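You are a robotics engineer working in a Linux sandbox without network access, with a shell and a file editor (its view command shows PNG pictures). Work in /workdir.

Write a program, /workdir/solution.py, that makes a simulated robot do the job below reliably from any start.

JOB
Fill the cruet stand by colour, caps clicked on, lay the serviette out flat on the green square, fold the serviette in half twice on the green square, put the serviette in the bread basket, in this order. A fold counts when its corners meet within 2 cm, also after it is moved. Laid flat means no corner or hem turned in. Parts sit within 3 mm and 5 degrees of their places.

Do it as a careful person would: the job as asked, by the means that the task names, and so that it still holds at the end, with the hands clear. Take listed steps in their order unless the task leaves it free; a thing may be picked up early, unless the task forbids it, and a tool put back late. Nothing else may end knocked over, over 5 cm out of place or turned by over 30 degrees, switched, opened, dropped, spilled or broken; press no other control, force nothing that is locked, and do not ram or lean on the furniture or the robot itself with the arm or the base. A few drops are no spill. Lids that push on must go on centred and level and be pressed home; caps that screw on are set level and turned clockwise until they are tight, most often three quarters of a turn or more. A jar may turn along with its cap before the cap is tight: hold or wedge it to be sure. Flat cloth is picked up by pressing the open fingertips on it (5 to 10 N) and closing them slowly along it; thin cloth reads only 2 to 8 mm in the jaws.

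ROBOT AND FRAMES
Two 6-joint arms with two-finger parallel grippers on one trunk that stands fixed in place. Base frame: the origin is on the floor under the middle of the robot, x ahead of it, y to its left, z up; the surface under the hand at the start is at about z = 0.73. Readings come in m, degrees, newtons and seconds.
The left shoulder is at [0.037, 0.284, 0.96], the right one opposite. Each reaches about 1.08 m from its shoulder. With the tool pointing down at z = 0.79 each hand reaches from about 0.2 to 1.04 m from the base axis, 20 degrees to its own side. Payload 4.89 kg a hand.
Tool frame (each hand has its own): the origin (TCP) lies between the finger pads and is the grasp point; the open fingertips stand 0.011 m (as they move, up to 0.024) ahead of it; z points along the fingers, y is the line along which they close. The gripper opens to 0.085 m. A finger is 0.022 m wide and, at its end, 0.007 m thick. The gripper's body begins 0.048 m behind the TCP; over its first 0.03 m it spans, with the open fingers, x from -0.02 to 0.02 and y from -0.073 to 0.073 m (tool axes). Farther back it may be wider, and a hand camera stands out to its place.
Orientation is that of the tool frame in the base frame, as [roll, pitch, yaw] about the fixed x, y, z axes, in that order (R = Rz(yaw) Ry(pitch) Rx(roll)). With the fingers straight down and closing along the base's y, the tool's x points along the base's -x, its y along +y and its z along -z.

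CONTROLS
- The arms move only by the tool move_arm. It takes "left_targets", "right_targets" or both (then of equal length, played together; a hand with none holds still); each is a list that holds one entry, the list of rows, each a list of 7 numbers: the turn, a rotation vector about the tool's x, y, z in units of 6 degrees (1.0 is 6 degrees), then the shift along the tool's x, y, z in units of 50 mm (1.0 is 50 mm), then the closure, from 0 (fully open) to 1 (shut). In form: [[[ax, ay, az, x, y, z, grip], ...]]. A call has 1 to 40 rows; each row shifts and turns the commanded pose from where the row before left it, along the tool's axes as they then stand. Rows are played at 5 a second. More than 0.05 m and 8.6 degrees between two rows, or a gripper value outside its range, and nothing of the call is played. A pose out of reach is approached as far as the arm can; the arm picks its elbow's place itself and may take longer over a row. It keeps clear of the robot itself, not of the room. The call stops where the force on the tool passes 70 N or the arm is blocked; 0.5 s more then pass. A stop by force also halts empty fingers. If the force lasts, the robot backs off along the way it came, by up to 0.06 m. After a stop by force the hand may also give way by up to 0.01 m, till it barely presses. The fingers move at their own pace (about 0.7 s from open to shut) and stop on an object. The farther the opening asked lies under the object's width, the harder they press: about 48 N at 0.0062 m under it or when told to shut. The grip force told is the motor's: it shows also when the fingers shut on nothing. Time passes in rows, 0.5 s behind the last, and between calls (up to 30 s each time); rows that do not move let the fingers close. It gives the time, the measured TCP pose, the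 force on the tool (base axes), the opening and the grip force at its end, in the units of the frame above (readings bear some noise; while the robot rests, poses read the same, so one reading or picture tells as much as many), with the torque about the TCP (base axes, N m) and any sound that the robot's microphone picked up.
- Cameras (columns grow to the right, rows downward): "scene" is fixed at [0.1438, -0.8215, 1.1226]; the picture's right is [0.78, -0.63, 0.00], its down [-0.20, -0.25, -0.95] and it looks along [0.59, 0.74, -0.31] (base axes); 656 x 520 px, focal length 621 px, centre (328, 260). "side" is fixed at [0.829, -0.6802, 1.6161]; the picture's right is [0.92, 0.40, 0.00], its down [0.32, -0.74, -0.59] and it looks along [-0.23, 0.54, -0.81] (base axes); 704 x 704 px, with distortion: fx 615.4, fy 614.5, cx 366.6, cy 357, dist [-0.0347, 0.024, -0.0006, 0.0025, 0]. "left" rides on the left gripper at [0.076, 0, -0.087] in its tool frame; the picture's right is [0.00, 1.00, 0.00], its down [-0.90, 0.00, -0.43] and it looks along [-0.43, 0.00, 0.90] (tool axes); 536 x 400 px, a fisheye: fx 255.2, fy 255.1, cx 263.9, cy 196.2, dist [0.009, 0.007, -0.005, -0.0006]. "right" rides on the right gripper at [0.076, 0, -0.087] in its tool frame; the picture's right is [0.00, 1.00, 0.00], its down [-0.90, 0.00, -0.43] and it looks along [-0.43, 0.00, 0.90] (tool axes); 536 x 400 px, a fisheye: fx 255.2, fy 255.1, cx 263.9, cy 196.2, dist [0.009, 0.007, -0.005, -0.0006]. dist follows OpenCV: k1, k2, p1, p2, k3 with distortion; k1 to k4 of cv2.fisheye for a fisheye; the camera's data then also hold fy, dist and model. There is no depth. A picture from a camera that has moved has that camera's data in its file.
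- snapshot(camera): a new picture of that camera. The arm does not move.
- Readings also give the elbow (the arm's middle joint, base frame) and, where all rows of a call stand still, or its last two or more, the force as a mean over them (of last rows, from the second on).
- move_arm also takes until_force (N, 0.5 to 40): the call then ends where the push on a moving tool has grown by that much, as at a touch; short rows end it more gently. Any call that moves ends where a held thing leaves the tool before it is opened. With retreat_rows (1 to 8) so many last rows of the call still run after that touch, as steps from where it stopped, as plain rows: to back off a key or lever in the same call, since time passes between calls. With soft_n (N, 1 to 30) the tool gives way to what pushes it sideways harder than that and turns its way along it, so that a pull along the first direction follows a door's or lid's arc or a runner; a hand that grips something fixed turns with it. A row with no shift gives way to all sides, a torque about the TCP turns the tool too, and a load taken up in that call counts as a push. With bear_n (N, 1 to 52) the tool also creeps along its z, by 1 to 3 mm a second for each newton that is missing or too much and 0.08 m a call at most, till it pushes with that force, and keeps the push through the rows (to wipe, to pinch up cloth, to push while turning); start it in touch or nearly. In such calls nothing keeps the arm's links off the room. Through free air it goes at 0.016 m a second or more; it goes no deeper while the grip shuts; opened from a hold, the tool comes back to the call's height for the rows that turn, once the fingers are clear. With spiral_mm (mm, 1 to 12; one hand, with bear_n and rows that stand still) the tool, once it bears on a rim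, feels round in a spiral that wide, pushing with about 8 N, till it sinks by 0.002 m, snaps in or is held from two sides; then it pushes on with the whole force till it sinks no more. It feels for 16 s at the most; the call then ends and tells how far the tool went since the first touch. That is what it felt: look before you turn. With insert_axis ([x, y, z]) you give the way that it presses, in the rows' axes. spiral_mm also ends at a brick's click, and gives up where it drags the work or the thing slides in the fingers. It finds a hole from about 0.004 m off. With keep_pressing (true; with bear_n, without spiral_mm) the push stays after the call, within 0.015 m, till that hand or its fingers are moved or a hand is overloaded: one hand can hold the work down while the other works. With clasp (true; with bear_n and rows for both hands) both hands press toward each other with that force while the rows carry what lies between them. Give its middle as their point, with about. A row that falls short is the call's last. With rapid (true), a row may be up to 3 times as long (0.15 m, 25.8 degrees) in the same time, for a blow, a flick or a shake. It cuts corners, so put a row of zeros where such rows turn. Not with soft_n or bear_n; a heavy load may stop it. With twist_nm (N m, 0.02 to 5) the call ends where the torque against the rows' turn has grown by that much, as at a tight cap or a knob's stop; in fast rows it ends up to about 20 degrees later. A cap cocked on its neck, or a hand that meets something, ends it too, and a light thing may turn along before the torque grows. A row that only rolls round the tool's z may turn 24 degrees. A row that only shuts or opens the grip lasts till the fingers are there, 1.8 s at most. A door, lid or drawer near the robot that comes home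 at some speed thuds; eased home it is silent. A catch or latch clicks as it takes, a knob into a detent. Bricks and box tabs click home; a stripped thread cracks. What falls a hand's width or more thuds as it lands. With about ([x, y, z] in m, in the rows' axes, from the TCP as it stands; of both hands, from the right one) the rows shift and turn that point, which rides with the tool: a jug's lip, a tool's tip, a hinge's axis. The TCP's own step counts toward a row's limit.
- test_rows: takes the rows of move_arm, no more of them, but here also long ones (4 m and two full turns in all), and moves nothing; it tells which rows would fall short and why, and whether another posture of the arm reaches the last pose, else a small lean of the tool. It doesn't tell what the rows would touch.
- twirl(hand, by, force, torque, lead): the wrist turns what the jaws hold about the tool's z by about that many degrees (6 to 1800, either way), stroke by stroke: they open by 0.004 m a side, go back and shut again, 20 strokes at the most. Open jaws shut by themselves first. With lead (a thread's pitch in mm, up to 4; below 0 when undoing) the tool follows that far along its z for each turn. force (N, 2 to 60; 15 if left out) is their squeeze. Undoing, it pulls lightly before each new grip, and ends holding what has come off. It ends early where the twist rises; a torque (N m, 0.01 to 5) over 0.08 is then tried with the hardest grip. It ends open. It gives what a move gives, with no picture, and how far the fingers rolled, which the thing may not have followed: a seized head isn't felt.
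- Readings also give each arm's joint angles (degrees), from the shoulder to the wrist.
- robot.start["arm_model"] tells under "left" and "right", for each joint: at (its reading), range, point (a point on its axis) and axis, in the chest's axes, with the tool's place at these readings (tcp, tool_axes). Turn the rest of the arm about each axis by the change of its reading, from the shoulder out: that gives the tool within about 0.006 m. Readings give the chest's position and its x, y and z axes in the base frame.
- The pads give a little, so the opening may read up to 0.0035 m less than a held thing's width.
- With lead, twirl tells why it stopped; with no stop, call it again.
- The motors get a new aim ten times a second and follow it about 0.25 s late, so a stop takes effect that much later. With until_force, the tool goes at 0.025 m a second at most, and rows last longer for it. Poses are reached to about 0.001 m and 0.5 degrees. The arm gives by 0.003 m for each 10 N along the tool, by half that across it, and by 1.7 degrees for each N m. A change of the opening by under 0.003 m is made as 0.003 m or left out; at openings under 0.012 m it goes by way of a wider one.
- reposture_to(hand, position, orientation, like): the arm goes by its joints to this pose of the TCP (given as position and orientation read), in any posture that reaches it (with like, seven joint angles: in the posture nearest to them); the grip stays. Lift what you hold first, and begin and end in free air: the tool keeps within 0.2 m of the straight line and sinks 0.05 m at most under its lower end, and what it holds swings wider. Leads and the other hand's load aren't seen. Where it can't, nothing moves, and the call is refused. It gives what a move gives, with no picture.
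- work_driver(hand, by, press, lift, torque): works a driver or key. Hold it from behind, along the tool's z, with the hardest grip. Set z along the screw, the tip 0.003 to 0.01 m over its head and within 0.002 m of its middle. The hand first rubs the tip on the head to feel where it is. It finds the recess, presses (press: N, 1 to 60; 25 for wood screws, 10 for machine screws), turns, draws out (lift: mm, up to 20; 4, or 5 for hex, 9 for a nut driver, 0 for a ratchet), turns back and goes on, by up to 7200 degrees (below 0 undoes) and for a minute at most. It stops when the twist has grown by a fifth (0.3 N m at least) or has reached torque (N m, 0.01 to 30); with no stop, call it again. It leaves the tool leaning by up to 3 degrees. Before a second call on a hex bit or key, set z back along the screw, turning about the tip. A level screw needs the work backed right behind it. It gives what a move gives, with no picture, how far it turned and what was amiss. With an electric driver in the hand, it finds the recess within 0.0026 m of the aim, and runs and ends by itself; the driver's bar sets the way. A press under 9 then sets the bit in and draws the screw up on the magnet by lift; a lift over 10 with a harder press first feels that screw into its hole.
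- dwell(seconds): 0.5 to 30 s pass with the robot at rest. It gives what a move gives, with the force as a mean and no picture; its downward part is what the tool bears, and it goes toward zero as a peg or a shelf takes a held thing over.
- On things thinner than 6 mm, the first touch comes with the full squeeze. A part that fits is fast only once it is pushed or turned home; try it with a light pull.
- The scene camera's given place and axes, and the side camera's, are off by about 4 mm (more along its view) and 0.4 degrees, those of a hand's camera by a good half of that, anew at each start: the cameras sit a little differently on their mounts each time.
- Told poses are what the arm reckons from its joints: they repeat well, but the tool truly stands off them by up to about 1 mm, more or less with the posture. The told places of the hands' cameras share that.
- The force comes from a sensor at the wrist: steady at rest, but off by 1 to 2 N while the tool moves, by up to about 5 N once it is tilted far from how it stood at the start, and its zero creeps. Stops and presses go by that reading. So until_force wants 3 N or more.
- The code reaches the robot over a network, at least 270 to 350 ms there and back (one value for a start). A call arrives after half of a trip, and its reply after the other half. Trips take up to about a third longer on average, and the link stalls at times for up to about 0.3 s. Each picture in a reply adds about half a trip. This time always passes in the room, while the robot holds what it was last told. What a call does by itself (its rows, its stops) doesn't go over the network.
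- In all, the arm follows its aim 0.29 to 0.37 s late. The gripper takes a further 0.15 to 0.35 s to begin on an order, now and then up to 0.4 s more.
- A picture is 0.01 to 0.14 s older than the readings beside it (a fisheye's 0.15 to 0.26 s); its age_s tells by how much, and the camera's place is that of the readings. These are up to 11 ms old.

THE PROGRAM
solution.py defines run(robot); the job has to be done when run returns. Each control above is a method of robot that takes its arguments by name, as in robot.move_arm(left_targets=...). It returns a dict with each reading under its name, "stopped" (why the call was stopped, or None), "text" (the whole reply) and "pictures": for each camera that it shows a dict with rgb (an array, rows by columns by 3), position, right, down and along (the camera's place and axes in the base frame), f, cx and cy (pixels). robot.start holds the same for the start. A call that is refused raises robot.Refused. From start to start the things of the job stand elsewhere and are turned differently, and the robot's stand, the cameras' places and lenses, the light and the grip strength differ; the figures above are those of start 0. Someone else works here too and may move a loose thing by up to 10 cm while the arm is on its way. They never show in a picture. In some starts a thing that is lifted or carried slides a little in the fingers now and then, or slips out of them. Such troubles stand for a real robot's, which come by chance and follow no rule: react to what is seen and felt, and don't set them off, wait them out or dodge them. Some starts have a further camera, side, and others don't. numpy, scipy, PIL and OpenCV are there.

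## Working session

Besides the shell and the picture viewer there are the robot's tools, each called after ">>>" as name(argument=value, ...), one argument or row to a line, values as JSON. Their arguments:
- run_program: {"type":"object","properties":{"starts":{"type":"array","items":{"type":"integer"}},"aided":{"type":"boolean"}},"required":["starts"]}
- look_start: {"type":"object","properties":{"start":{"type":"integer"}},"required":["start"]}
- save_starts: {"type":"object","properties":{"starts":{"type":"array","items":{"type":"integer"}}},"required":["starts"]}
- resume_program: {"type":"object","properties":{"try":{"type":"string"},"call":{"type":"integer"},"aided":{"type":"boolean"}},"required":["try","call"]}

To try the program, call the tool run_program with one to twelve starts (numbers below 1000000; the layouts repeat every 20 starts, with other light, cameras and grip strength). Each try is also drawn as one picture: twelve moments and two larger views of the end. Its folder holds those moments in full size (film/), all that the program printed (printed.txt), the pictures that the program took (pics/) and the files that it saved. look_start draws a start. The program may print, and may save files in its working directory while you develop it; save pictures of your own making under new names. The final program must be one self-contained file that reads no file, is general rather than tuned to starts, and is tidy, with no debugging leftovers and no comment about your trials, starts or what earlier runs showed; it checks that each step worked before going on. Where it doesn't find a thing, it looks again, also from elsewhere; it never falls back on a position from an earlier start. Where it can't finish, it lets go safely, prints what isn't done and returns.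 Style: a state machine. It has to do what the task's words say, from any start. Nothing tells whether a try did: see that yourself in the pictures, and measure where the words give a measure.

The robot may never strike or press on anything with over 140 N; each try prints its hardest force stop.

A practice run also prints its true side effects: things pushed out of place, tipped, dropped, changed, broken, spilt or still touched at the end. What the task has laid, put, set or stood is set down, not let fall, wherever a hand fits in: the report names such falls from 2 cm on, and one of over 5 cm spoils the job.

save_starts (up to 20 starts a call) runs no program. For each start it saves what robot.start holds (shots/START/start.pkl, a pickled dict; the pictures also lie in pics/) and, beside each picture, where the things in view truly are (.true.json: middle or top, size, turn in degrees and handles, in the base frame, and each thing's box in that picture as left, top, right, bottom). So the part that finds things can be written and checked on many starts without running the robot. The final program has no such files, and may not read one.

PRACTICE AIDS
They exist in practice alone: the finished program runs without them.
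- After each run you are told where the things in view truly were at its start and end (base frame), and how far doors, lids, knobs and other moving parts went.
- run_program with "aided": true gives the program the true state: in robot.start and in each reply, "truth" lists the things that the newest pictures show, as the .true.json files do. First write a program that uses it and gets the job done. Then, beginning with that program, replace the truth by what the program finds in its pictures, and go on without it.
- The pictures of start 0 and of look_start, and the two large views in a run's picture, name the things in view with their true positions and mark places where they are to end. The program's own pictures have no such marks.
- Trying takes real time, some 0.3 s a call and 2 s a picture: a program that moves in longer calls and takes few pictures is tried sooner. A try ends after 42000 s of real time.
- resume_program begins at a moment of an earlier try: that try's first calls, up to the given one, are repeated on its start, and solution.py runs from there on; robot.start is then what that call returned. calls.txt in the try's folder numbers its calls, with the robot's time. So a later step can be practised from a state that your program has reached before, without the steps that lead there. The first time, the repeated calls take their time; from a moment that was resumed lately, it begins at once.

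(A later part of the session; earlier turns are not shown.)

```bash
cd /workdir; cat dev/p2_vision.py dev/p3_cloth_vision.py
```

```text
# ---------------------------------------------------------------- pictures

CAMERA_AT = np.array([0.076, 0.0, -0.087])      # a hand's camera in its tool frame
CLEAR_ROWS = 222                                # rows below this show the hand's own fingers


class View:
    """One picture from a hand's fisheye camera; mount is a correction of the camera's told place."""

    def __init__(self, picture, mount=np.zeros(6)):
        self.picture = picture
        self.rgb = np.ascontiguousarray(picture["rgb"])
        told = np.array([picture[k] for k in ("right", "down", "along")], float).T
        told = Rotation.from_matrix(told).as_matrix()
        self.axes = told @ Rotation.from_rotvec(mount[:3]).as_matrix()
        self.eye = np.array(picture["position"], float) + told @ mount[3:]
        self.focal = np.array([picture["f"], picture["fy"]])
        self.middle = np.array([picture["cx"], picture["cy"]])

    def bent(self, angle):
        k, square = self.picture["dist"], angle * angle
        return angle * (1 + square * (k[0] + square * (k[1] + square * (k[2] + square * k[3]))))

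    def pixels(self, points):
        local = (points - self.eye) @ self.axes
        off = np.maximum(np.hypot(local[..., 0], local[..., 1]), 1e-9)
        return local[..., :2] * (self.bent(np.arctan2(off, local[..., 2])) / off)[..., None] * self.focal + self.middle

    def points(self, pixels, z):
        """Where the rays through the pixels meet the level z."""
        flat = (pixels - self.middle) / self.focal
        off = np.maximum(np.linalg.norm(flat, axis=-1), 1e-9)
        angle = off
        for _ in range(4):
            angle = angle + off - self.bent(angle)
        rays = np.concatenate([flat * (np.sin(angle) / off)[..., None], np.cos(angle)[..., None]], -1) @ self.axes.T
        return self.eye[:2] + rays[..., :2] * ((z - self.eye[2]) / rays[..., 2])[..., None]


def tones(rgb):
    """Log green over red, log blue over green and log green."""
    level = np.log(rgb + 4.0)
    return np.stack([level[..., 1] - level[..., 0], level[..., 2] - level[..., 1], level[..., 1]], -1)


class Plan:
    """A view redrawn as a map of one level; its tones are taken relative to the table's wood."""

    def __init__(self, view, centre, half, z=TABLE + 0.001, cell=0.001):
        count = int(2 * half / cell)
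        self.view, self.cell, self.origin = view, cell, np.asarray(centre[:2]) - cell * (count - 1) / 2
        self.xy = self.origin + cell * np.moveaxis(np.indices((count, count)), 0, -1)
        uv = view.pixels(np.dstack([self.xy, np.full((count, count), z)])).astype(np.float32)
        self.rgb = cv2.remap(view.rgb, uv[..., 0], uv[..., 1], cv2.INTER_CUBIC).astype(np.float32)
        self.seen = (uv[..., 1] > 2) & (uv[..., 1] < CLEAR_ROWS) & (np.linalg.norm(uv - view.middle, axis=-1) < 245)
        tone = tones(cv2.GaussianBlur(self.rgb, (0, 0), 0.0012 / cell)) - self.wood(view)
        self.green, self.blue, self.light = np.moveaxis(tone, -1, 0)

    @staticmethod
    def wood(view):
        tone = tones(cv2.blur(view.rgb[:CLEAR_ROWS], (3, 3))[::2, ::2].astype(np.float32)).reshape(-1, 3)
        like = tone[(tone[:, 0] > -0.38) & (tone[:, 0] < -0.13) & (tone[:, 1] > -0.52) & (tone[:, 1] < -0.13)
                    & (tone[:, 2] > 4.0)]
        return np.median(like, 0) if len(like) > 200 else np.array([-0.24, -0.32, 4.9])

    def sample(self, layer, points):
        cells = (np.asarray(points) - self.origin) / self.cell
        return ndimage.map_coordinates(layer.astype(np.float32), np.moveaxis(np.atleast_2d(cells), -1, 0), order=1)

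    def tidy(self, mask, close, thin):
        disc = lambda size: cv2.getStructuringElement(cv2.MORPH_ELLIPSE, (int(size / self.cell) | 1,) * 2)
        mask = cv2.morphologyEx((mask & self.seen).astype(np.uint8), cv2.MORPH_CLOSE, disc(close))
        return cv2.morphologyEx(mask, cv2.MORPH_OPEN, disc(thin)) > 0

    @staticmethod
    def best_patch(mask, weight):
        labels, count = ndimage.label(mask)
        if not count:
            return mask
        return ndimage.binary_fill_holes(labels == 1 + np.argmax(ndimage.sum(weight, labels, range(1, count + 1))))

    def outline(self, mask):
        """The edge of a patch, anticlockwise, with a point to each millimetre."""
        edge = max(cv2.findContours(mask.astype(np.uint8), cv2.RETR_EXTERNAL, cv2.CHAIN_APPROX_NONE)[0], key=len)
        edge = ndimage.gaussian_filter1d(edge[:, 0, ::-1] * self.cell + self.origin, 1.0, axis=0, mode="wrap")
        if np.sum(edge[:, 0] * np.roll(edge[:, 1], -1) - edge[:, 1] * np.roll(edge[:, 0], -1)) < 0:
            edge = edge[::-1]
        run = np.r_[0, np.cumsum(np.linalg.norm(np.diff(edge, axis=0), axis=1))]
        return np.stack([np.interp(np.arange(0, run[-1], 0.001), run, edge[:, k]) for k in (0, 1)], -1)


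class Eyes:
    """Takes pictures with the hands' cameras and learns how each truly sits on its hand."""

    def __init__(self, arms):
        self.arms = arms
        self.mount = {h: np.zeros(6) for h in HANDS}

    def take(self, hand):
        return View(self.arms.robot.snapshot(camera=hand)["pictures"][hand], self.mount[hand])

    def viewpoint(self, hand, xy, height, yaw=0.0):
        """The pose whose picture has xy amid its clear part, from as straight above as the arm reaches."""
        way = unit(xy - self.arms.base[hand][:2])
        for slant in range(0, 41, 2):
            pose = Pose(np.zeros(3), yaw, tuple(slant * way - 7 * heading(yaw)))
            back, up = height * heading(90 - slant)
            pose = pose.shifted(at(xy - back * way, TABLE + up) - pose.axes @ CAMERA_AT)
            if self.arms.wrist(hand, pose)[2] < ARM_REACH:
                break
        return pose

    def look(self, hand, xy, height, yaw=0.0):
        arms, pose = self.arms, self.viewpoint(hand, xy, height, yaw)
        arms.park(other(hand))
        arms.move({hand: arms.over(hand, pose) + [pose]})
        return self.take(hand)

    def calibrate(self, hand, sightings, misfit, guess):
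        """Fits the camera's mount and a landmark's figures to (view, pixels, label) sightings of that landmark."""
        def residuals(x):
            errors = [misfit(x[6:], View(view.picture, x[:6]), pixels, label).ravel() for view, pixels, label in sightings]
            return np.concatenate([e / (0.0003 * np.sqrt(len(e))) for e in errors] + [x[:3] / 0.005, x[3:6] / 0.003])

        fit = least_squares(residuals, np.r_[self.mount[hand], guess], x_scale=0.001, loss="soft_l1")
        self.mount[hand] = fit.x[:6]
        return fit.x[6:]


# ---------------------------------------------------------------- finding the serviette

SIDE = 0.294                # the serviette's side
CHECK = 0.039               # the pitch of its white lines
MARGINS = (0.023, 0.033)    # from a hem to the first white line, on opposite sides


@dataclass
class Corner:
    """A corner of the cloth's outline; ahead and behind lead along its hems, anticlockwise and clockwise."""
    tip: np.ndarray
    ahead: np.ndarray
    behind: np.ndarray
    blunt: float
    margins: tuple = (0.0, 0.0)
    match: float = 0.0
    height: float = 0.0

    @property
    def inward(self):
        return unit(self.ahead + self.behind)


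class Cloth:
    """The serviette as seen from above: its patch, its outline and those of its own corners that lie free."""

    def __init__(self, plan, second=None):
        self.plan = plan
        yellow = (plan.blue < -0.3) & (plan.green > 0) & (plan.green < 0.27)
        like = (plan.green - 0.2 * plan.blue > 0.085) & (plan.green < 0.34) & ((plan.blue < -0.12) | (plan.light > 0.05))
        self.mask = plan.best_patch(plan.tidy(like, 0.005, 0.005), yellow)
        self.area = self.mask.sum() * plan.cell ** 2
        self.found = (self.mask & yellow).sum() * plan.cell ** 2 > 0.002
        self.corners = []
        if not self.found:
            return
        self.points = plan.xy[self.mask]
        self.centre = self.points.mean(0)
        self.whole = plan.seen[ndimage.binary_dilation(self.mask, iterations=3)].all()
        self.outline = plan.outline(self.mask)
        self.wedges = list(self.find_wedges())
        for corner in self.wedges:
            self.read_pattern(corner)
            if second is not None:
                corner.height = self.height_at(corner, second)
        self.corners = [c for c in self.wedges if c.match > 0.7 and c.height < 0.008 and c.blunt < 0.0105]

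    def find_wedges(self):
        """Places where two straight stretches of the outline meet at about a right angle."""
        edge, span = self.outline, np.arange(8, 41)
        index = np.arange(len(edge))[:, None]
        sides = []
        for sign in (1, -1):
            stretch = edge[(index + sign * span) % len(edge)]
            middle = stretch.mean(1)
            way = np.einsum("k,ikj->ij", span - span.mean(), stretch)
            way /= np.linalg.norm(way, axis=1, keepdims=True)
            normal = np.stack([-way[:, 1], way[:, 0]], -1)
            sides.append((middle, way, np.einsum("ikj,ij->ik", stretch - middle[:, None], normal).std(1)))
        (a, ahead, rough_a), (b, behind, rough_b) = sides
        sine = ahead[:, 0] * behind[:, 1] - ahead[:, 1] * behind[:, 0]
        along = ((b - a)[:, 0] * behind[:, 1] - (b - a)[:, 1] * behind[:, 0]) / np.maximum(sine, 0.1)
        tips = a + along[:, None] * ahead
        blunt = np.linalg.norm(tips - edge, axis=1)
        cost = np.where(sine > 0.88, blunt + 3 * (rough_a + rough_b), 1.0)
        for i in np.flatnonzero((cost == ndimage.minimum_filter1d(cost, 41, mode="wrap")) & (cost < 0.016)):
            yield Corner(tips[i], ahead[i], behind[i], blunt[i])

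    def read_pattern(self, corner):
        """Compares the corner's print with that of the cloth's own corners."""
        steps = np.arange(0.005, 0.048, 0.0015)
        from_ahead, from_behind = np.meshgrid(steps, steps, indexing="ij")
        grid = corner.tip + from_behind[..., None] * corner.ahead + from_ahead[..., None] * corner.behind
        white = self.plan.sample(self.plan.blue, grid)
        white = unit((white - white.mean()).ravel())
        tried = [m + d for m in MARGINS for d in (-0.003, -0.0015, 0, 0.0015, 0.003)]
        for one, two in itertools.product(tried, tried):
            lines = np.exp(-((from_ahead - one) / 0.005) ** 2) + np.exp(-((from_behind - two) / 0.005) ** 2)
            match = white @ unit((lines - lines.mean()).ravel())
            if match > corner.match:
                corner.match, corner.margins = match, (one, two)

    def height_at(self, corner, second):
        """The corner's height over the table, from its shift between two views."""
        steps = np.arange(-0.004, 0.04, 0.0015)
        grid = corner.tip + steps[:, None, None] * corner.ahead + steps[None, :, None] * corner.behind
        eye = self.plan.view.eye
        if second.sample(second.seen, grid).min() < 0.5:
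            return 0.0
        look = lambda plan, where: np.stack([plan.sample(t, where) for t in (plan.green, plan.blue)])
        here, heights = look(self.plan, grid), np.arange(-0.004, 0.035, 0.001)
        unlike = [(look(second, grid + (eye - second.view.eye)[:2] * h / (eye[2] - TABLE - h)) - here).std((1, 2)).sum()
                  for h in heights]
        return float(heights[np.argmin(unlike)])

    @property
    def open(self):
        """Whether all four corners lie free and nearly as far apart as on the flat cloth."""
        tips = np.array([c.tip for c in self.corners]).reshape(-1, 2)
        sides = np.linalg.norm(tips - np.roll(tips, 1, 0), axis=1)
        return len(tips) == 4 and sides.min() > 0.88 * SIDE and self.area > 0.9 * SIDE ** 2

    def flat(self, within):
        """Whether it lies as a full square with no corner or hem turned in."""
        if not self.open:
            return False
        tips, ideal = self.squared()
        square = Square(ideal.mean(0), bearing(ideal[1] - ideal[0]), (SIDE, SIDE))
        return (self.area > 0.98 * SIDE ** 2 and np.linalg.norm(tips - ideal, axis=1).max() < within
                and square.outside(self.outline).min() > -within)

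    def dog_ear(self):
        """On a cloth that is all but flat: a spot just behind a corner that is folded away, and the way out from it."""
        box = Square.around(self.outline)
        if self.area > 0.96 * SIDE ** 2 and np.abs(box.size - SIDE).max() < 0.025:
            for out in (heading(box.turn + 45 + 90 * quarter) for quarter in range(4)):
                stump = self.outline[np.argmax(self.outline @ out)]
                if all(gap(corner.tip, stump) > 0.03 for corner in self.corners):
                    return self.points[(stump - self.points) @ out < 0.03].mean(0) - 0.02 * out, out
        return None

    def squared(self):
        """The four corners, and those of the true square that lies closest to them."""
        tips = np.array([c.tip for c in self.corners])
        middle = tips.mean(0)
        turn = bearing(sum(heading(bearing(tip - middle) - 90 * k) for k, tip in enumerate(tips)))
        return tips, np.array([middle + SIDE / np.sqrt(2) * heading(turn + 90 * k) for k in range(4)])

    def box(self):
        """The rectangle whose sides run along the outline."""
        shape = lambda x: Square(x[:2], np.degrees(x[2]), x[3:])
        around = Square.around(self.outline)
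        guess = [*around.centre, np.radians(around.turn), *(around.size - 0.004)]
        return shape(least_squares(lambda x: shape(x).outside(self.outline), guess, loss="soft_l1", f_scale=0.002).x)

    def core(self, depth):
        """The places on the cloth that lie at least so far inside its outline."""
        inside = ndimage.distance_transform_edt(self.mask) * self.plan.cell
        return self.plan.xy[inside >= min(depth, inside.max())]

    def side(self, out):
        """The middle of the long side that faces this way, and its direction, a quarter turn clockwise from that."""
        box = self.box()
        out = max((heading(box.turn + 90 * quarter) for quarter in range(4)), key=lambda way: way @ out)
        along, aside = (self.outline - box.centre) @ -across(out), (self.outline - box.centre) @ out
        hem = (aside > 0) & (np.abs(along) < 0.42 * SIDE)
        slope, offset = np.polyfit(along[hem], aside[hem], 1)
        way = unit(slope * out - across(out))
        ends = (self.outline[(aside > offset - 0.04) & (aside < offset - 0.012)] - box.centre - offset * out) @ way
        return box.centre + offset * out + way * (np.median(ends[ends > 0]) + np.median(ends[ends < 0])) / 2, way

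    def folded(self, layers):
        """Whether the outline is the clean rectangle of two or four layers whose edges meet."""
        box = self.box()
        off = box.outside(self.outline)
        narrow, long = sorted(box.size)
        if layers == 2:
            return 0.138 < narrow < 0.155 and 0.285 < long < 0.308 and -0.009 < off.min() and off.max() < 0.007
        return 0.136 < narrow and long < 0.16 and -0.013 < off.min() and off.max() < 0.009

    def hems(self):
        """Pairs of free corners that belong to the same hem, in anticlockwise order."""
        for a, b in itertools.permutations(self.corners, 2):
            way = unit(b.tip - a.tip)
            aligned = min(a.ahead @ way, -b.behind @ way) > 0.78
            same_print = abs(a.margins[0] - b.margins[1]) < 0.0065
            if aligned and same_print and 0.10 < gap(a.tip, b.tip) < SIDE + 0.015:
                yield a, b
```

```bash
cd /workdir; cat dev/p7_cloth.py
```

```text
# ---------------------------------------------------------------- handling the serviette

PINCH = 0.04                # the opening from which a corner or hem is pinched up
FOLD_PINCH = 0.046          # the same for a fold line
WIDE_PINCH = 0.054          # and for two loose layers
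ONE_LAYER = 0.0015          # the jaws read at least this much on a pinched-up layer
TWO_LAYERS = 0.0022
CORNER_GRIP = 0.036         # from a corner's tip to where it is pinched
CORNER_PRESS = 0.024        # and to where a fingertip slides it
FOLD_LEADS = (0.007, 0.005)     # the half that lands underneath is taken this much longer, as it bends round farther
LOOK_HEIGHT = 0.44
SIGN = {"left": 1, "right": -1}


class Slipped(Exception):
    """The cloth isn't in the fingers as it should be."""


class Fingers:
    """What one or both hands do to cloth that lies on the table."""

    def __init__(self, arms):
        self.arms = arms

    def pose(self, hand, xy, height, yaw, lean=(0, 0), opening=0.0, level=False):
        """Fingertips at a height over xy; level keeps both of them equally high when the arm must lean to reach."""
        pose = Pose(np.zeros(3), yaw, tuple(lean), opening).tip_at(at(xy, TABLE + height))
        way = heading(yaw) * np.sign(heading(yaw) @ (xy - self.arms.base[hand][:2])) if level else None
        return self.arms.within_reach(hand, pose, way)

    def track(self, hand, spots, yaws):
        """Poses of the shut fingertips on the table, all with the lean that the farthest of them needs."""
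        lean = max((self.pose(hand, xy, 0, 0).lean for xy in spots), key=np.linalg.norm)
        return [self.pose(hand, xy, 0, yaw, lean) for xy, yaw in zip(spots, np.broadcast_to(yaws, len(spots)))]

    def approach(self, poses):
        """Brings the fingertips to just over the table at these poses; false if something is in their way."""
        arms = self.arms
        if len(poses) == 1:
            arms.park(other(*poses))
        if (arms.move({h: arms.over(h, pose.raised(0.04)) + [pose.raised(0.03)] for h, pose in poses.items()})
                or arms.move({h: [pose.raised(0.012), pose.raised(0.004)] for h, pose in poses.items()})):
            arms.rise(poses, 0.05)
            return False
        return True

    def press(self, hands, force):
        for _ in range(3):
            self.arms.move({h: self.arms.aim[h] for h in hands}, rows=4, bear_n=force)
            if all(self.arms.force(h)[2] > 0.4 * force for h in hands):
                break

    def slide(self, tracks, step=0.02):
        """Presses the shut fingertips on the cloth and slides it along the table."""
        arms = self.arms
        if self.approach({h: track[0] for h, track in tracks.items()}):
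            self.press(tracks, 6)
            legs = {h: [pose.raised(arms.aim[h].p[2] - track[0].p[2]) for pose in track[1:]] for h, track in tracks.items()}
            arms.move(legs, step, bear_n=6)
            arms.rise(tracks, 0.04, 0.02)

    def holds(self, hand):
        return self.arms.aim[hand].opening < 0.001 and 0.0005 < self.arms.width(hand) < 0.02

    def pinch(self, hand, pose, force=9, drift=(0, 0), least=ONE_LAYER):
        """Presses the open fingertips on the cloth and shuts them along it, rocking a little, while the hand drifts."""
        arms = self.arms
        self.press([hand], force)
        aim = arms.aim[hand]
        steps = [replace(aim.spread(pose.opening * (1 - k / 10)).shifted(at(drift, 0) * k / 10), yaw=aim.yaw + k % 2)
                 for k in range(1, 11)]
        if arms.move({hand: steps + steps[-1:]}) or arms.width(hand) < least:
            raise Slipped

    def unpinch(self, shifts):
        """Opens the fingers while they press on the table, which draws the pinched fold flat again."""
        arms = self.arms
        self.press(shifts, 4)
        steps = {h: [replace(arms.aim[h].spread(WIDE_PINCH * k / 8).shifted(at(shift, 0) * k / 8), yaw=arms.aim[h].yaw + k % 2)
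                     for k in (1, 2, 3, 4, 5, 6, 7, 8, 8)] for h, shift in shifts.items()}
        arms.move(steps)
        arms.rise(shifts, 0.04, 0.015)

    def carry(self, legs, step, **options):
        """A move with the cloth in the fingers."""
        stopped = self.arms.move(legs, step, **options)
        if (stopped and not options) or not all(self.holds(h) for h in legs):
            raise Slipped

    def let_go(self, hands, away):
        """Opens the fingers from a fold and tips it over as they leave."""
        arms = self.arms
        arms.move({h: arms.aim[h].spread(0.02) for h in hands})
        arms.move({h: [arms.aim[h].shifted(at(run * away, rise)) for run, rise in ((0.012, 0.006), (0.03, 0.018), (0.035, 0.06))]
                   for h in hands}, 0.015)


def lay_path(end, trail, length, low):
    """Places and heights along which a hanging length of cloth is swept onto the table and drawn out to the end."""
    return [(end + run * trail, height) for run, height in
            ((length + 0.055, length + 0.012), (length - 0.015, length - 0.03), (0.012, low + 0.022), (0, low))]


def yaws_for(turn):
    """The first and last yaw of a hand that turns by so much and ends with its fingers closing along x."""
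    last = 90 if turn > 0 else -90
    return last - turn, last


class Serviette:
    """Spreads, folds and carries the serviette."""

    def __init__(self, arms, eyes):
        self.arms, self.eyes, self.fingers = arms, eyes, Fingers(arms)
        self.green = self.table_edge = self.basket = self.where = None
        self.steps = []
        self.skew = 0.0

    # ---- looking

    def find_green(self):
        for xy in ((0.62, 0.25), (0.75, 0.45), (0.55, 0.0), (0.8, 0.1)):
            for _ in range(3):
                plan = Plan(self.eyes.look("left", xy, LOOK_HEIGHT), xy, 0.45, TABLE, 0.002)
                patch = green_patch(plan)
                if patch.sum() * plan.cell ** 2 < 0.02:
                    break
                square = Square.around(plan.xy[patch])
                if abs(square.size[0] - square.size[1]) < 0.015 and square.size.min() > SIDE + 0.03:
                    return self.measure_green(plan.view, square)
                xy = square.centre + 0.5 * (square.centre - xy)
        raise Stuck("the green square is not to be seen")

    def measure_green(self, first, square):
        views = [first] + [self.eyes.look("left", square.centre, height, yaw)
                           for height, yaw in ((LOOK_HEIGHT, 90), (0.33, 0), (LOOK_HEIGHT, -90))]
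        sightings = [(view, green_edges(view, square), None) for view in views]
        shape = lambda x: Square(x[:2], np.degrees(x[2]), (x[3], x[3]))
        misfit = lambda x, view, pixels, _: shape(x).outside(view.points(pixels, TABLE))
        self.green = shape(self.eyes.calibrate("left", [s for s in sightings if len(s[1]) > 8], misfit,
                                               [*square.centre, np.radians(square.turn), square.size.mean()]))
        self.table_edge = -wood_before(View(views[1].picture, self.eyes.mount["left"]), self.green)

    def find_basket(self):
        places = [self.green.point(*place) for place in ((0.15, -0.65), (0.05, -0.4), (0, -0.8), (0.3, -0.55))]
        for xy in places if self.basket is None else [self.basket.centre] + places:
            for _ in range(3):
                basket = basket_in(self.eyes.look("right", xy, 0.36), xy)
                if basket is None:
                    break
                if gap(basket.centre, xy) < 0.04:
                    self.basket = basket
                    return
                xy = basket.centre
        raise Stuck("the basket is not to be seen")

    def hand_for(self, xy):
        return "left" if self.green.local(xy)[1] > -0.42 else "right"

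    def look(self, height=LOOK_HEIGHT):
        """Finds the cloth, first where it was last, and takes it in from above."""
        places = [self.green.point(*place) for place in ((0, -0.3), (0, 0), (0.1, -0.6), (0, 0.3), (0.25, -0.2))]
        for xy in places if self.where is None else [self.where] + places:
            for _ in range(4):
                cloth = Cloth(Plan(self.eyes.look(self.hand_for(xy), xy, height), xy, 0.32))
                if not cloth.found:
                    break
                self.where = (cloth.points.min(0) + cloth.points.max(0)) / 2
                if cloth.whole and gap(self.where, xy) < 0.07:
                    return cloth
                xy, height = self.where, height + (0 if cloth.whole else 0.04)
        raise Stuck("the serviette is not to be seen")

    def look_again(self, cloth):
        """Adds a picture from farther left, which shows whether the corners lie on the table."""
        second = self.eyes.look("left", self.where + [0, 0.14], LOOK_HEIGHT)
        return Cloth(cloth.plan, Plan(second, self.where, 0.32))

    def on_green(self, cloth):
        return self.green.outside(cloth.outline).max() < -0.003

    def in_basket(self, cloth):
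        return self.basket is not None and self.basket.outside(cloth.outline).max() < 0.005

    def on_table(self, xy, margin=0.04):
        """Whether a spot is clear of the table's near edge."""
        return self.green.local(xy)[0] > self.table_edge + margin

    # ---- spreading

    def streak(self, step):
        """How many times in a row this step was the last one taken."""
        return len(list(itertools.takewhile(step.__eq__, reversed(self.steps))))

    def spread(self, cloth):
        """One step towards a flat cloth on the green square."""
        if cloth.open and self.streak("square up") < 3 and self.square_up(cloth):
            return
        ear = cloth.dog_ear() if self.streak("lift") else None
        peels = self.steps.count("peel") - 2 * self.steps.count("shake out")
        if ear and peels < 2:
            return self.peel(*ear)
        badly_folded = self.streak("fold") and cloth.area < 0.6 * SIDE ** 2
        if ear or badly_folded or self.streak("tease") > 7 or self.hand_for(self.where) == "right":
            return self.shake_out(cloth)
        if len(cloth.corners) > 1 and not cloth.open:
            cloth = self.look_again(cloth)
        plan = self.plan_lift(cloth)
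        return self.lift_and_lay(*plan) if plan else self.tease(cloth)

    def square_up(self, cloth):
        """Slides two corners of an open cloth to their places, so that the rest is drawn flat behind them."""
        arms, green, options = self.arms, self.green, []
        tips, ideal = cloth.squared()
        shift = green.centre - tips.mean(0)
        slack = np.array([(tip - place) @ c.inward for tip, place, c in zip(tips, ideal, cloth.corners)]).clip(0)
        for i in range(4):
            pair = [i, (i + 1) % 4]
            out = heading(green.turn + 90 * round((bearing(tips[pair].mean(0) - tips.mean(0)) - green.turn) / 90))
            need, sideways = shift @ out, shift @ across(out)
            most = max(need, 0.025)
            middle = green.centre + out * np.clip(0.025 - need, 0, 0.028) - across(out) * (sideways - np.clip(sideways, -most, most))
            starts = [tips[k] + CORNER_PRESS * cloth.corners[k].inward for k in pair]
            ends = [middle + (SIDE / 2 + 0.002 - CORNER_PRESS / np.sqrt(2)) * (out + side * across(out)) for side in (-1, 1)]
            options.append((need + 2 * slack[pair].sum(), middle, starts, ends))
        for _, middle, starts, ends in sorted(options, key=lambda option: -option[0])[:2]:
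            order = np.argsort([-(start @ [0.5, 1]) for start in starts])
            tracks = {h: self.fingers.track(h, [starts[k], ends[k]], bearing(starts[k] - arms.base[h][:2]))
                      for h, k in zip(HANDS, order)}
            if all(map(self.on_table, starts)) and arms.can_go(**{h: arms.over(h, t[0]) + t[1:] for h, t in tracks.items()}):
                self.steps.append("square up")
                self.fingers.slide(tracks, 0.012)
                self.where = middle
                return True
        return False

    def tease(self, cloth):
        """Drags the cloth by a free corner, else by its rim, so that what lies tucked under it trails out."""
        self.steps.append("tease")
        green, count, options = self.green, self.streak("tease"), []
        by_rim = count % 3 == 1
        core = cloth.core(0.014)
        nearest = cloth.outline[np.argmin(cloth.outline @ green.axes[0])]
        room = Square(green.point(0.02, -0.03), green.turn, (0.32, 0.48))
        for way in map(heading, range(0, 360, 15)):
            grips = [(c.tip + CORNER_PRESS * c.inward, -(c.ahead, c.behind)[k] @ way + 0.3 * ((count + k) % 2))
                     for c in cloth.corners if -c.inward @ way > 0.2 for k in (0, 1)]
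            if not grips or by_rim:
                grips = [(core[np.argmax(core @ way)], -2.0 if cloth.corners and not by_rim else 0.0)]
            for start, merit in grips:
                runs = [run for run in np.arange(0.04, 0.25, 0.01) if room.outside(start + run * way) < 0
                        and (way @ green.axes[0] >= 0 or self.on_table(nearest + run * way))]
                if runs and self.on_table(start, 0.015):
                    end = start + max(runs) * way
                    options.append((merit + 5 * max(runs) - gap(end, green.point(0.05, 0)), start, end))
        if not options:
            raise Stuck("the serviette lies where it can't be dragged")
        _, start, end = max(options, key=lambda option: option[0])
        self.fingers.slide({"left": self.fingers.track("left", [start, end], wrap(bearing(end - start) + 90, 180))})
        self.where = self.where + 0.8 * (end - start)

    def peel(self, spot, out):
        """Draws a corner that is folded under out over the table's edge and back, which strips it open."""
        self.steps.append("peel")
        green = self.green
        turn = wrap(green.turn + 180 - bearing(out))
        shares = np.linspace(0, 1, 2 + int(abs(turn) / 25))
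        pivot, radius = green.point(0.01, 0), 0.19
        arc = [pivot + radius * heading(bearing(out) + share * turn) for share in shares[1:]]
        first, last = yaws_for(turn)
        spots = [spot] + arc + [green.point(self.table_edge + run, 0) for run in (0.008, 0.02, 0.032, 0.044, 0.06)]
        self.fingers.slide({"left": self.fingers.track("left", spots, list(first + shares * turn) + 5 * [last])})
        self.where = green.centre

    def shake_out(self, cloth):
        """Lifts the cloth by one spot of its rim, so that its folds fall open."""
        self.steps.append("shake out")
        box, core, hand = cloth.box(), cloth.core(0.02), self.hand_for(self.where)
        out = box.axes[np.argmin(box.size)]
        out = out * np.sign(out.sum())
        spot, floor = box.centre + out * box.size.min() / 2, 0.0
        if self.basket is not None and self.basket.outside(core).min() < -0.04:
            spot, floor = self.basket.centre, 0.006
        spot = core[np.argmin(np.linalg.norm(core - spot, axis=1))]
        first, last = yaws_for(wrap(90 - bearing(out)))
        grip = self.fingers.pose(hand, spot, floor, first, opening=PINCH, level=True)
        if self.fingers.approach({hand: grip}):
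            self.fingers.pinch(hand, grip)
            self.sweep(hand, last)

    def sweep(self, hand, yaw):
        """Lays what hangs from one hand out along the table."""
        arms, fingers, aside = self.arms, self.fingers, self.green.axes[1]
        end, aim = self.green.point(0.02, 0.15 if hand == "left" else -0.05), arms.aim[hand]
        up = arms.within_reach(hand, aim.raised(max(TABLE + 0.34 - aim.tip[2], 0)))
        fingers.carry({hand: [up] + [fingers.pose(hand, xy, height, yaw) for xy, height in lay_path(end, -aside, 0.33, 0.003)]}, 0.035)
        fingers.unpinch({hand: (0, 0)})
        self.where = end - 0.17 * aside

    def plan_lift(self, cloth):
        """The best way for both hands to take two corners of one hem and lay the cloth down again, or None."""
        arms, plans = self.arms, []
        for a, b in cloth.hems():
            for corners, beyond in (({"left": a, "right": b}, 1), ({"left": b, "right": a}, -1)):
                turn = wrap(bearing(corners["left"].tip - corners["right"].tip) - 90)
                if -105 < turn < 75 and all(self.on_table(c.tip + CORNER_GRIP * c.inward, 0.03) for c in (a, b)):
                    merit = min(a.match, b.match) + 0.15 * beyond - abs(turn) / 500 - 20 * max(a.height, b.height)
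                    plans.append((merit, corners, beyond, turn))
        for _, corners, beyond, turn in sorted(plans, key=lambda plan: -plan[0]):
            crowd = np.clip((0.26 - gap(corners["left"].tip, corners["right"].tip)) * 170, 0, 24)
            grips, drifts, yaws = {}, {}, {}
            for hand, corner in corners.items():
                spot, yaw = corner.tip + CORNER_GRIP * corner.inward, -SIGN[hand] * (90 - 45 * beyond)
                start = yaw + turn + wrap(bearing(corner.inward) - yaw - turn)
                azimuth = bearing(spot - arms.base[hand][:2])
                flip = 0 if abs(start - azimuth) < 145 else -180 * np.sign(start - azimuth)
                grips[hand] = self.fingers.pose(hand, spot, 0, start + flip, crowd * corner.inward, PINCH, True)
                drifts[hand] = -SIGN[hand] * beyond * across(corner.inward) * PINCH / 2
                yaws[hand] = yaw + flip
            for aside in (0, -0.07, -0.14, -0.21):
                lay = Lay(self.fingers, self.green, self.green.point(0.02 * beyond, aside), beyond, yaws)
                lift, down = lay.lift(grips), lay.down(SIDE - 0.04)
                if arms.can_go(**{h: arms.over(h, grips[h])[1:] + lift[h] + down[h] for h in HANDS}):
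                    return grips, drifts, lay
        return None

    def lift_and_lay(self, grips, drifts, lay):
        """Lifts the cloth by two corners, draws their hem taut and lays it down with the rest trailing out behind."""
        self.steps.append("lift")
        arms, fingers = self.arms, self.fingers
        if not fingers.approach(grips):
            return
        for hand in HANDS:
            fingers.pinch(hand, grips[hand], drift=drifts[hand])
        fingers.carry(lay.lift({h: arms.aim[h] for h in HANDS}), 0.035)
        fingers.carry(lay.top(SIDE - 0.02), 0.005, until_force=3)
        fingers.carry(lay.down(gap(arms.measured("left").tip, arms.measured("right").tip) - 0.005), 0.03)
        fingers.unpinch({h: 0.025 * unit(SIGN[h] * self.green.axes[1] - lay.trail) for h in HANDS})
        self.where = lay.centre

    def set_down(self):
        """After a slip, lays down whatever the hands still hold and takes them clear."""
        arms, fingers = self.arms, self.fingers
        shut = [h for h in HANDS if arms.aim[h].opening < 0.001]
        low = [h for h in shut if arms.measured(h).tip[2] < TABLE + 0.02]
        keepers = [h for h in shut if h not in low and fingers.holds(h)][:1]
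        if low:
            fingers.unpinch({h: (0, 0) for h in low})
        for hand in HANDS:
            if hand not in keepers:
                arms.move({hand: arms.aim[hand].spread(PINCH).raised(0.03)})
                if keepers:
                    arms.park(hand)
        for hand in keepers:
            try:
                self.sweep(hand, float(np.clip(arms.aim[hand].yaw, -90, 90)))
            except Slipped:
                arms.move({hand: arms.aim[hand].spread(PINCH)})

    # ---- folding

    def fold_grips(self, spots, openings):
        """Grips at both ends of the line along which the cloth is to fold, leaning apart where they are close."""
        line = unit(spots["left"] - spots["right"])
        crowd = np.clip((0.2 - gap(*spots.values())) * 200, 0, 20)
        yaws = {h: wrap(bearing(line), 90) - 90 * SIGN[h] * (abs(line[1]) > abs(line[0])) for h in HANDS}
        return {h: self.fingers.pose(h, spots[h], 0, yaws[h], -SIGN[h] * crowd * line, openings[h], True) for h in HANDS}

    def lay_fold(self, grips, end, trail, low):
        """Lifts the cloth by its pinched middle line, so that the halves hang together, and lays them down as one."""
        arms, fingers = self.arms, self.fingers
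        line = grips["left"].tip[:2] - grips["right"].tip[:2]
        level, turn = across(trail) * np.sign(across(trail) @ line), wrap(bearing(line) - self.green.turn, 90)
        crowd = np.clip((0.2 - np.linalg.norm(line)) * 200, 0, 20)
        length = SIDE / 2 - FOLD_PINCH / 2
        legs = {h: [arms.aim[h].raised(0.02), arms.within_reach(h, arms.aim[h].raised(length + 0.028))] +
                [fingers.pose(h, xy + SIGN[h] * level * np.linalg.norm(line) / 2, height, grips[h].yaw - turn, -SIGN[h] * crowd * level)
                 for xy, height in lay_path(end, trail, length, low)] for h in HANDS}
        fingers.carry(legs, 0.022)
        fingers.let_go(HANDS, -trail)
        self.where = end + trail * SIDE / 5

    def fold_once(self, cloth):
        """Folds the flat cloth so that its loose hems end on the left."""
        self.steps.append("fold")
        ahead, aside = self.green.axes
        tips = np.array([c.tip for c in cloth.corners])
        middles = (tips + np.roll(tips, 1, 0)) / 2
        far, near, left, right = (middles[np.argmax(middles @ way)] for way in (ahead, -ahead, aside, -aside))
        line = unit(far - near)
        self.skew = (right - left) @ line
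        lead = FOLD_LEADS[0] * across(line)
        grips = self.fold_grips({"left": far - 0.02 * line + lead, "right": near + 0.02 * line + lead}, dict.fromkeys(HANDS, FOLD_PINCH))
        if self.fingers.approach(grips):
            for hand in HANDS:
                self.fingers.pinch(hand, grips[hand], 8 + self.steps.count("fold") % 3)
            self.lay_fold(grips, self.green.point(0, -0.135), aside, 0.008)

    def fold_twice(self, cloth):
        """Folds the half so that its corners end far left; the inner layer lags on the side that the fingers gather from."""
        self.steps.append("fold")
        fingers, green = self.fingers, self.green
        middle, along = cloth.side(green.axes[1])
        middle, down = middle + FOLD_LEADS[1] * along, -across(along)
        spots = {"left": middle + 0.026 * down, "right": middle + (cloth.box().size.min() - 0.022) * down}
        grips = self.fold_grips(spots, {"left": WIDE_PINCH, "right": FOLD_PINCH})
        drift = -along * FOLD_PINCH / 2 * self.drift_share()
        if fingers.approach(grips):
            fingers.pinch("left", grips["left"], 12, drift, TWO_LAYERS)
            fingers.pinch("right", grips["right"], 8, drift)
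            self.lay_fold(grips, green.point(-0.09, green.local(cloth.centre)[1]), green.axes[0], 0.012)

    def drift_share(self):
        return np.clip((0.005 - self.skew) / 0.0075, 0, 0.8)

    # ---- into the basket

    def put_into_basket(self, cloth):
        """Takes the folded cloth by its last fold and draws it over the rim into the basket, so that it lands flat."""
        self.steps.append("fold")
        arms, fingers, box = self.arms, self.fingers, cloth.box()
        spot = box.point(FOLD_PINCH / 2 - 0.012 - box.size[0] / 2, 0.012)
        grip = fingers.pose("right", spot, 0, box.turn + 90, opening=FOLD_PINCH, level=True)
        if not fingers.approach({"right": grip}):
            return
        fingers.pinch("right", grip, 6, box.axes[0] * FOLD_PINCH / 2)
        over = lambda out, height: fingers.pose("right", self.basket.point(0, BASKET / 2 + out), height, self.basket.turn)
        aim = arms.aim["right"]
        self.where = self.green.point(0, -0.3)
        fingers.carry({"right": [aim.raised(0.05), arms.within_reach("right", aim.raised(0.19)), over(0.14, 0.19)]}, 0.03)
        self.basket = basket_in(self.eyes.take("right"), self.basket.centre) or self.basket
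        self.where = self.basket.centre
        fingers.carry({"right": [over(out, height) for out, height in
                                 ((0.06, 0.155), (0.04, 0.15), (-0.03, 0.12), (-0.08, 0.06), (-0.125, 0.025), (-0.15, 0.01))]}, 0.018)
        arms.move({"right": arms.aim["right"].spread(0.02)})
        arms.move({"right": [arms.aim["right"].shifted(at(-0.012 * self.basket.axes[1], rise)) for rise in (0.015, 0.07)]}, 0.015)


class Lay:
    """The way of two hands that hold one hem; the cloth is to end beyond them (1) or between them and the robot (-1)."""

    def __init__(self, fingers, green, centre, beyond, yaws):
        self.fingers, self.green, self.centre, self.yaws = fingers, green, centre, yaws
        self.trail = beyond * green.axes[0]
        self.path = lay_path(centre - self.trail * (SIDE / 2 - 0.035), self.trail, SIDE - 0.025, 0.003)

    def pair(self, xy, height, apart):
        aside, crowd = self.green.axes[1], np.clip((0.21 - apart) * 200, 0, 22)
        return {h: self.fingers.pose(h, xy + SIGN[h] * aside * apart / 2, height, self.green.turn + self.yaws[h],
                                     -SIGN[h] * crowd * aside, level=height < 0.03) for h in HANDS}

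    def top(self, apart):
        return self.pair(self.path[1][0], SIDE + 0.06, apart)

    def lift(self, grips):
        top = self.top(min(gap(grips["left"].tip, grips["right"].tip) - 0.005, 0.205))
        return {h: [grips[h].raised(0.02), self.fingers.arms.within_reach(h, grips[h].raised(0.26)), top[h]] for h in HANDS}

    def down(self, apart):
        stages = [self.pair(xy, height, apart) for xy, height in self.path]
        return {h: [stage[h] for stage in stages] for h in HANDS}
```

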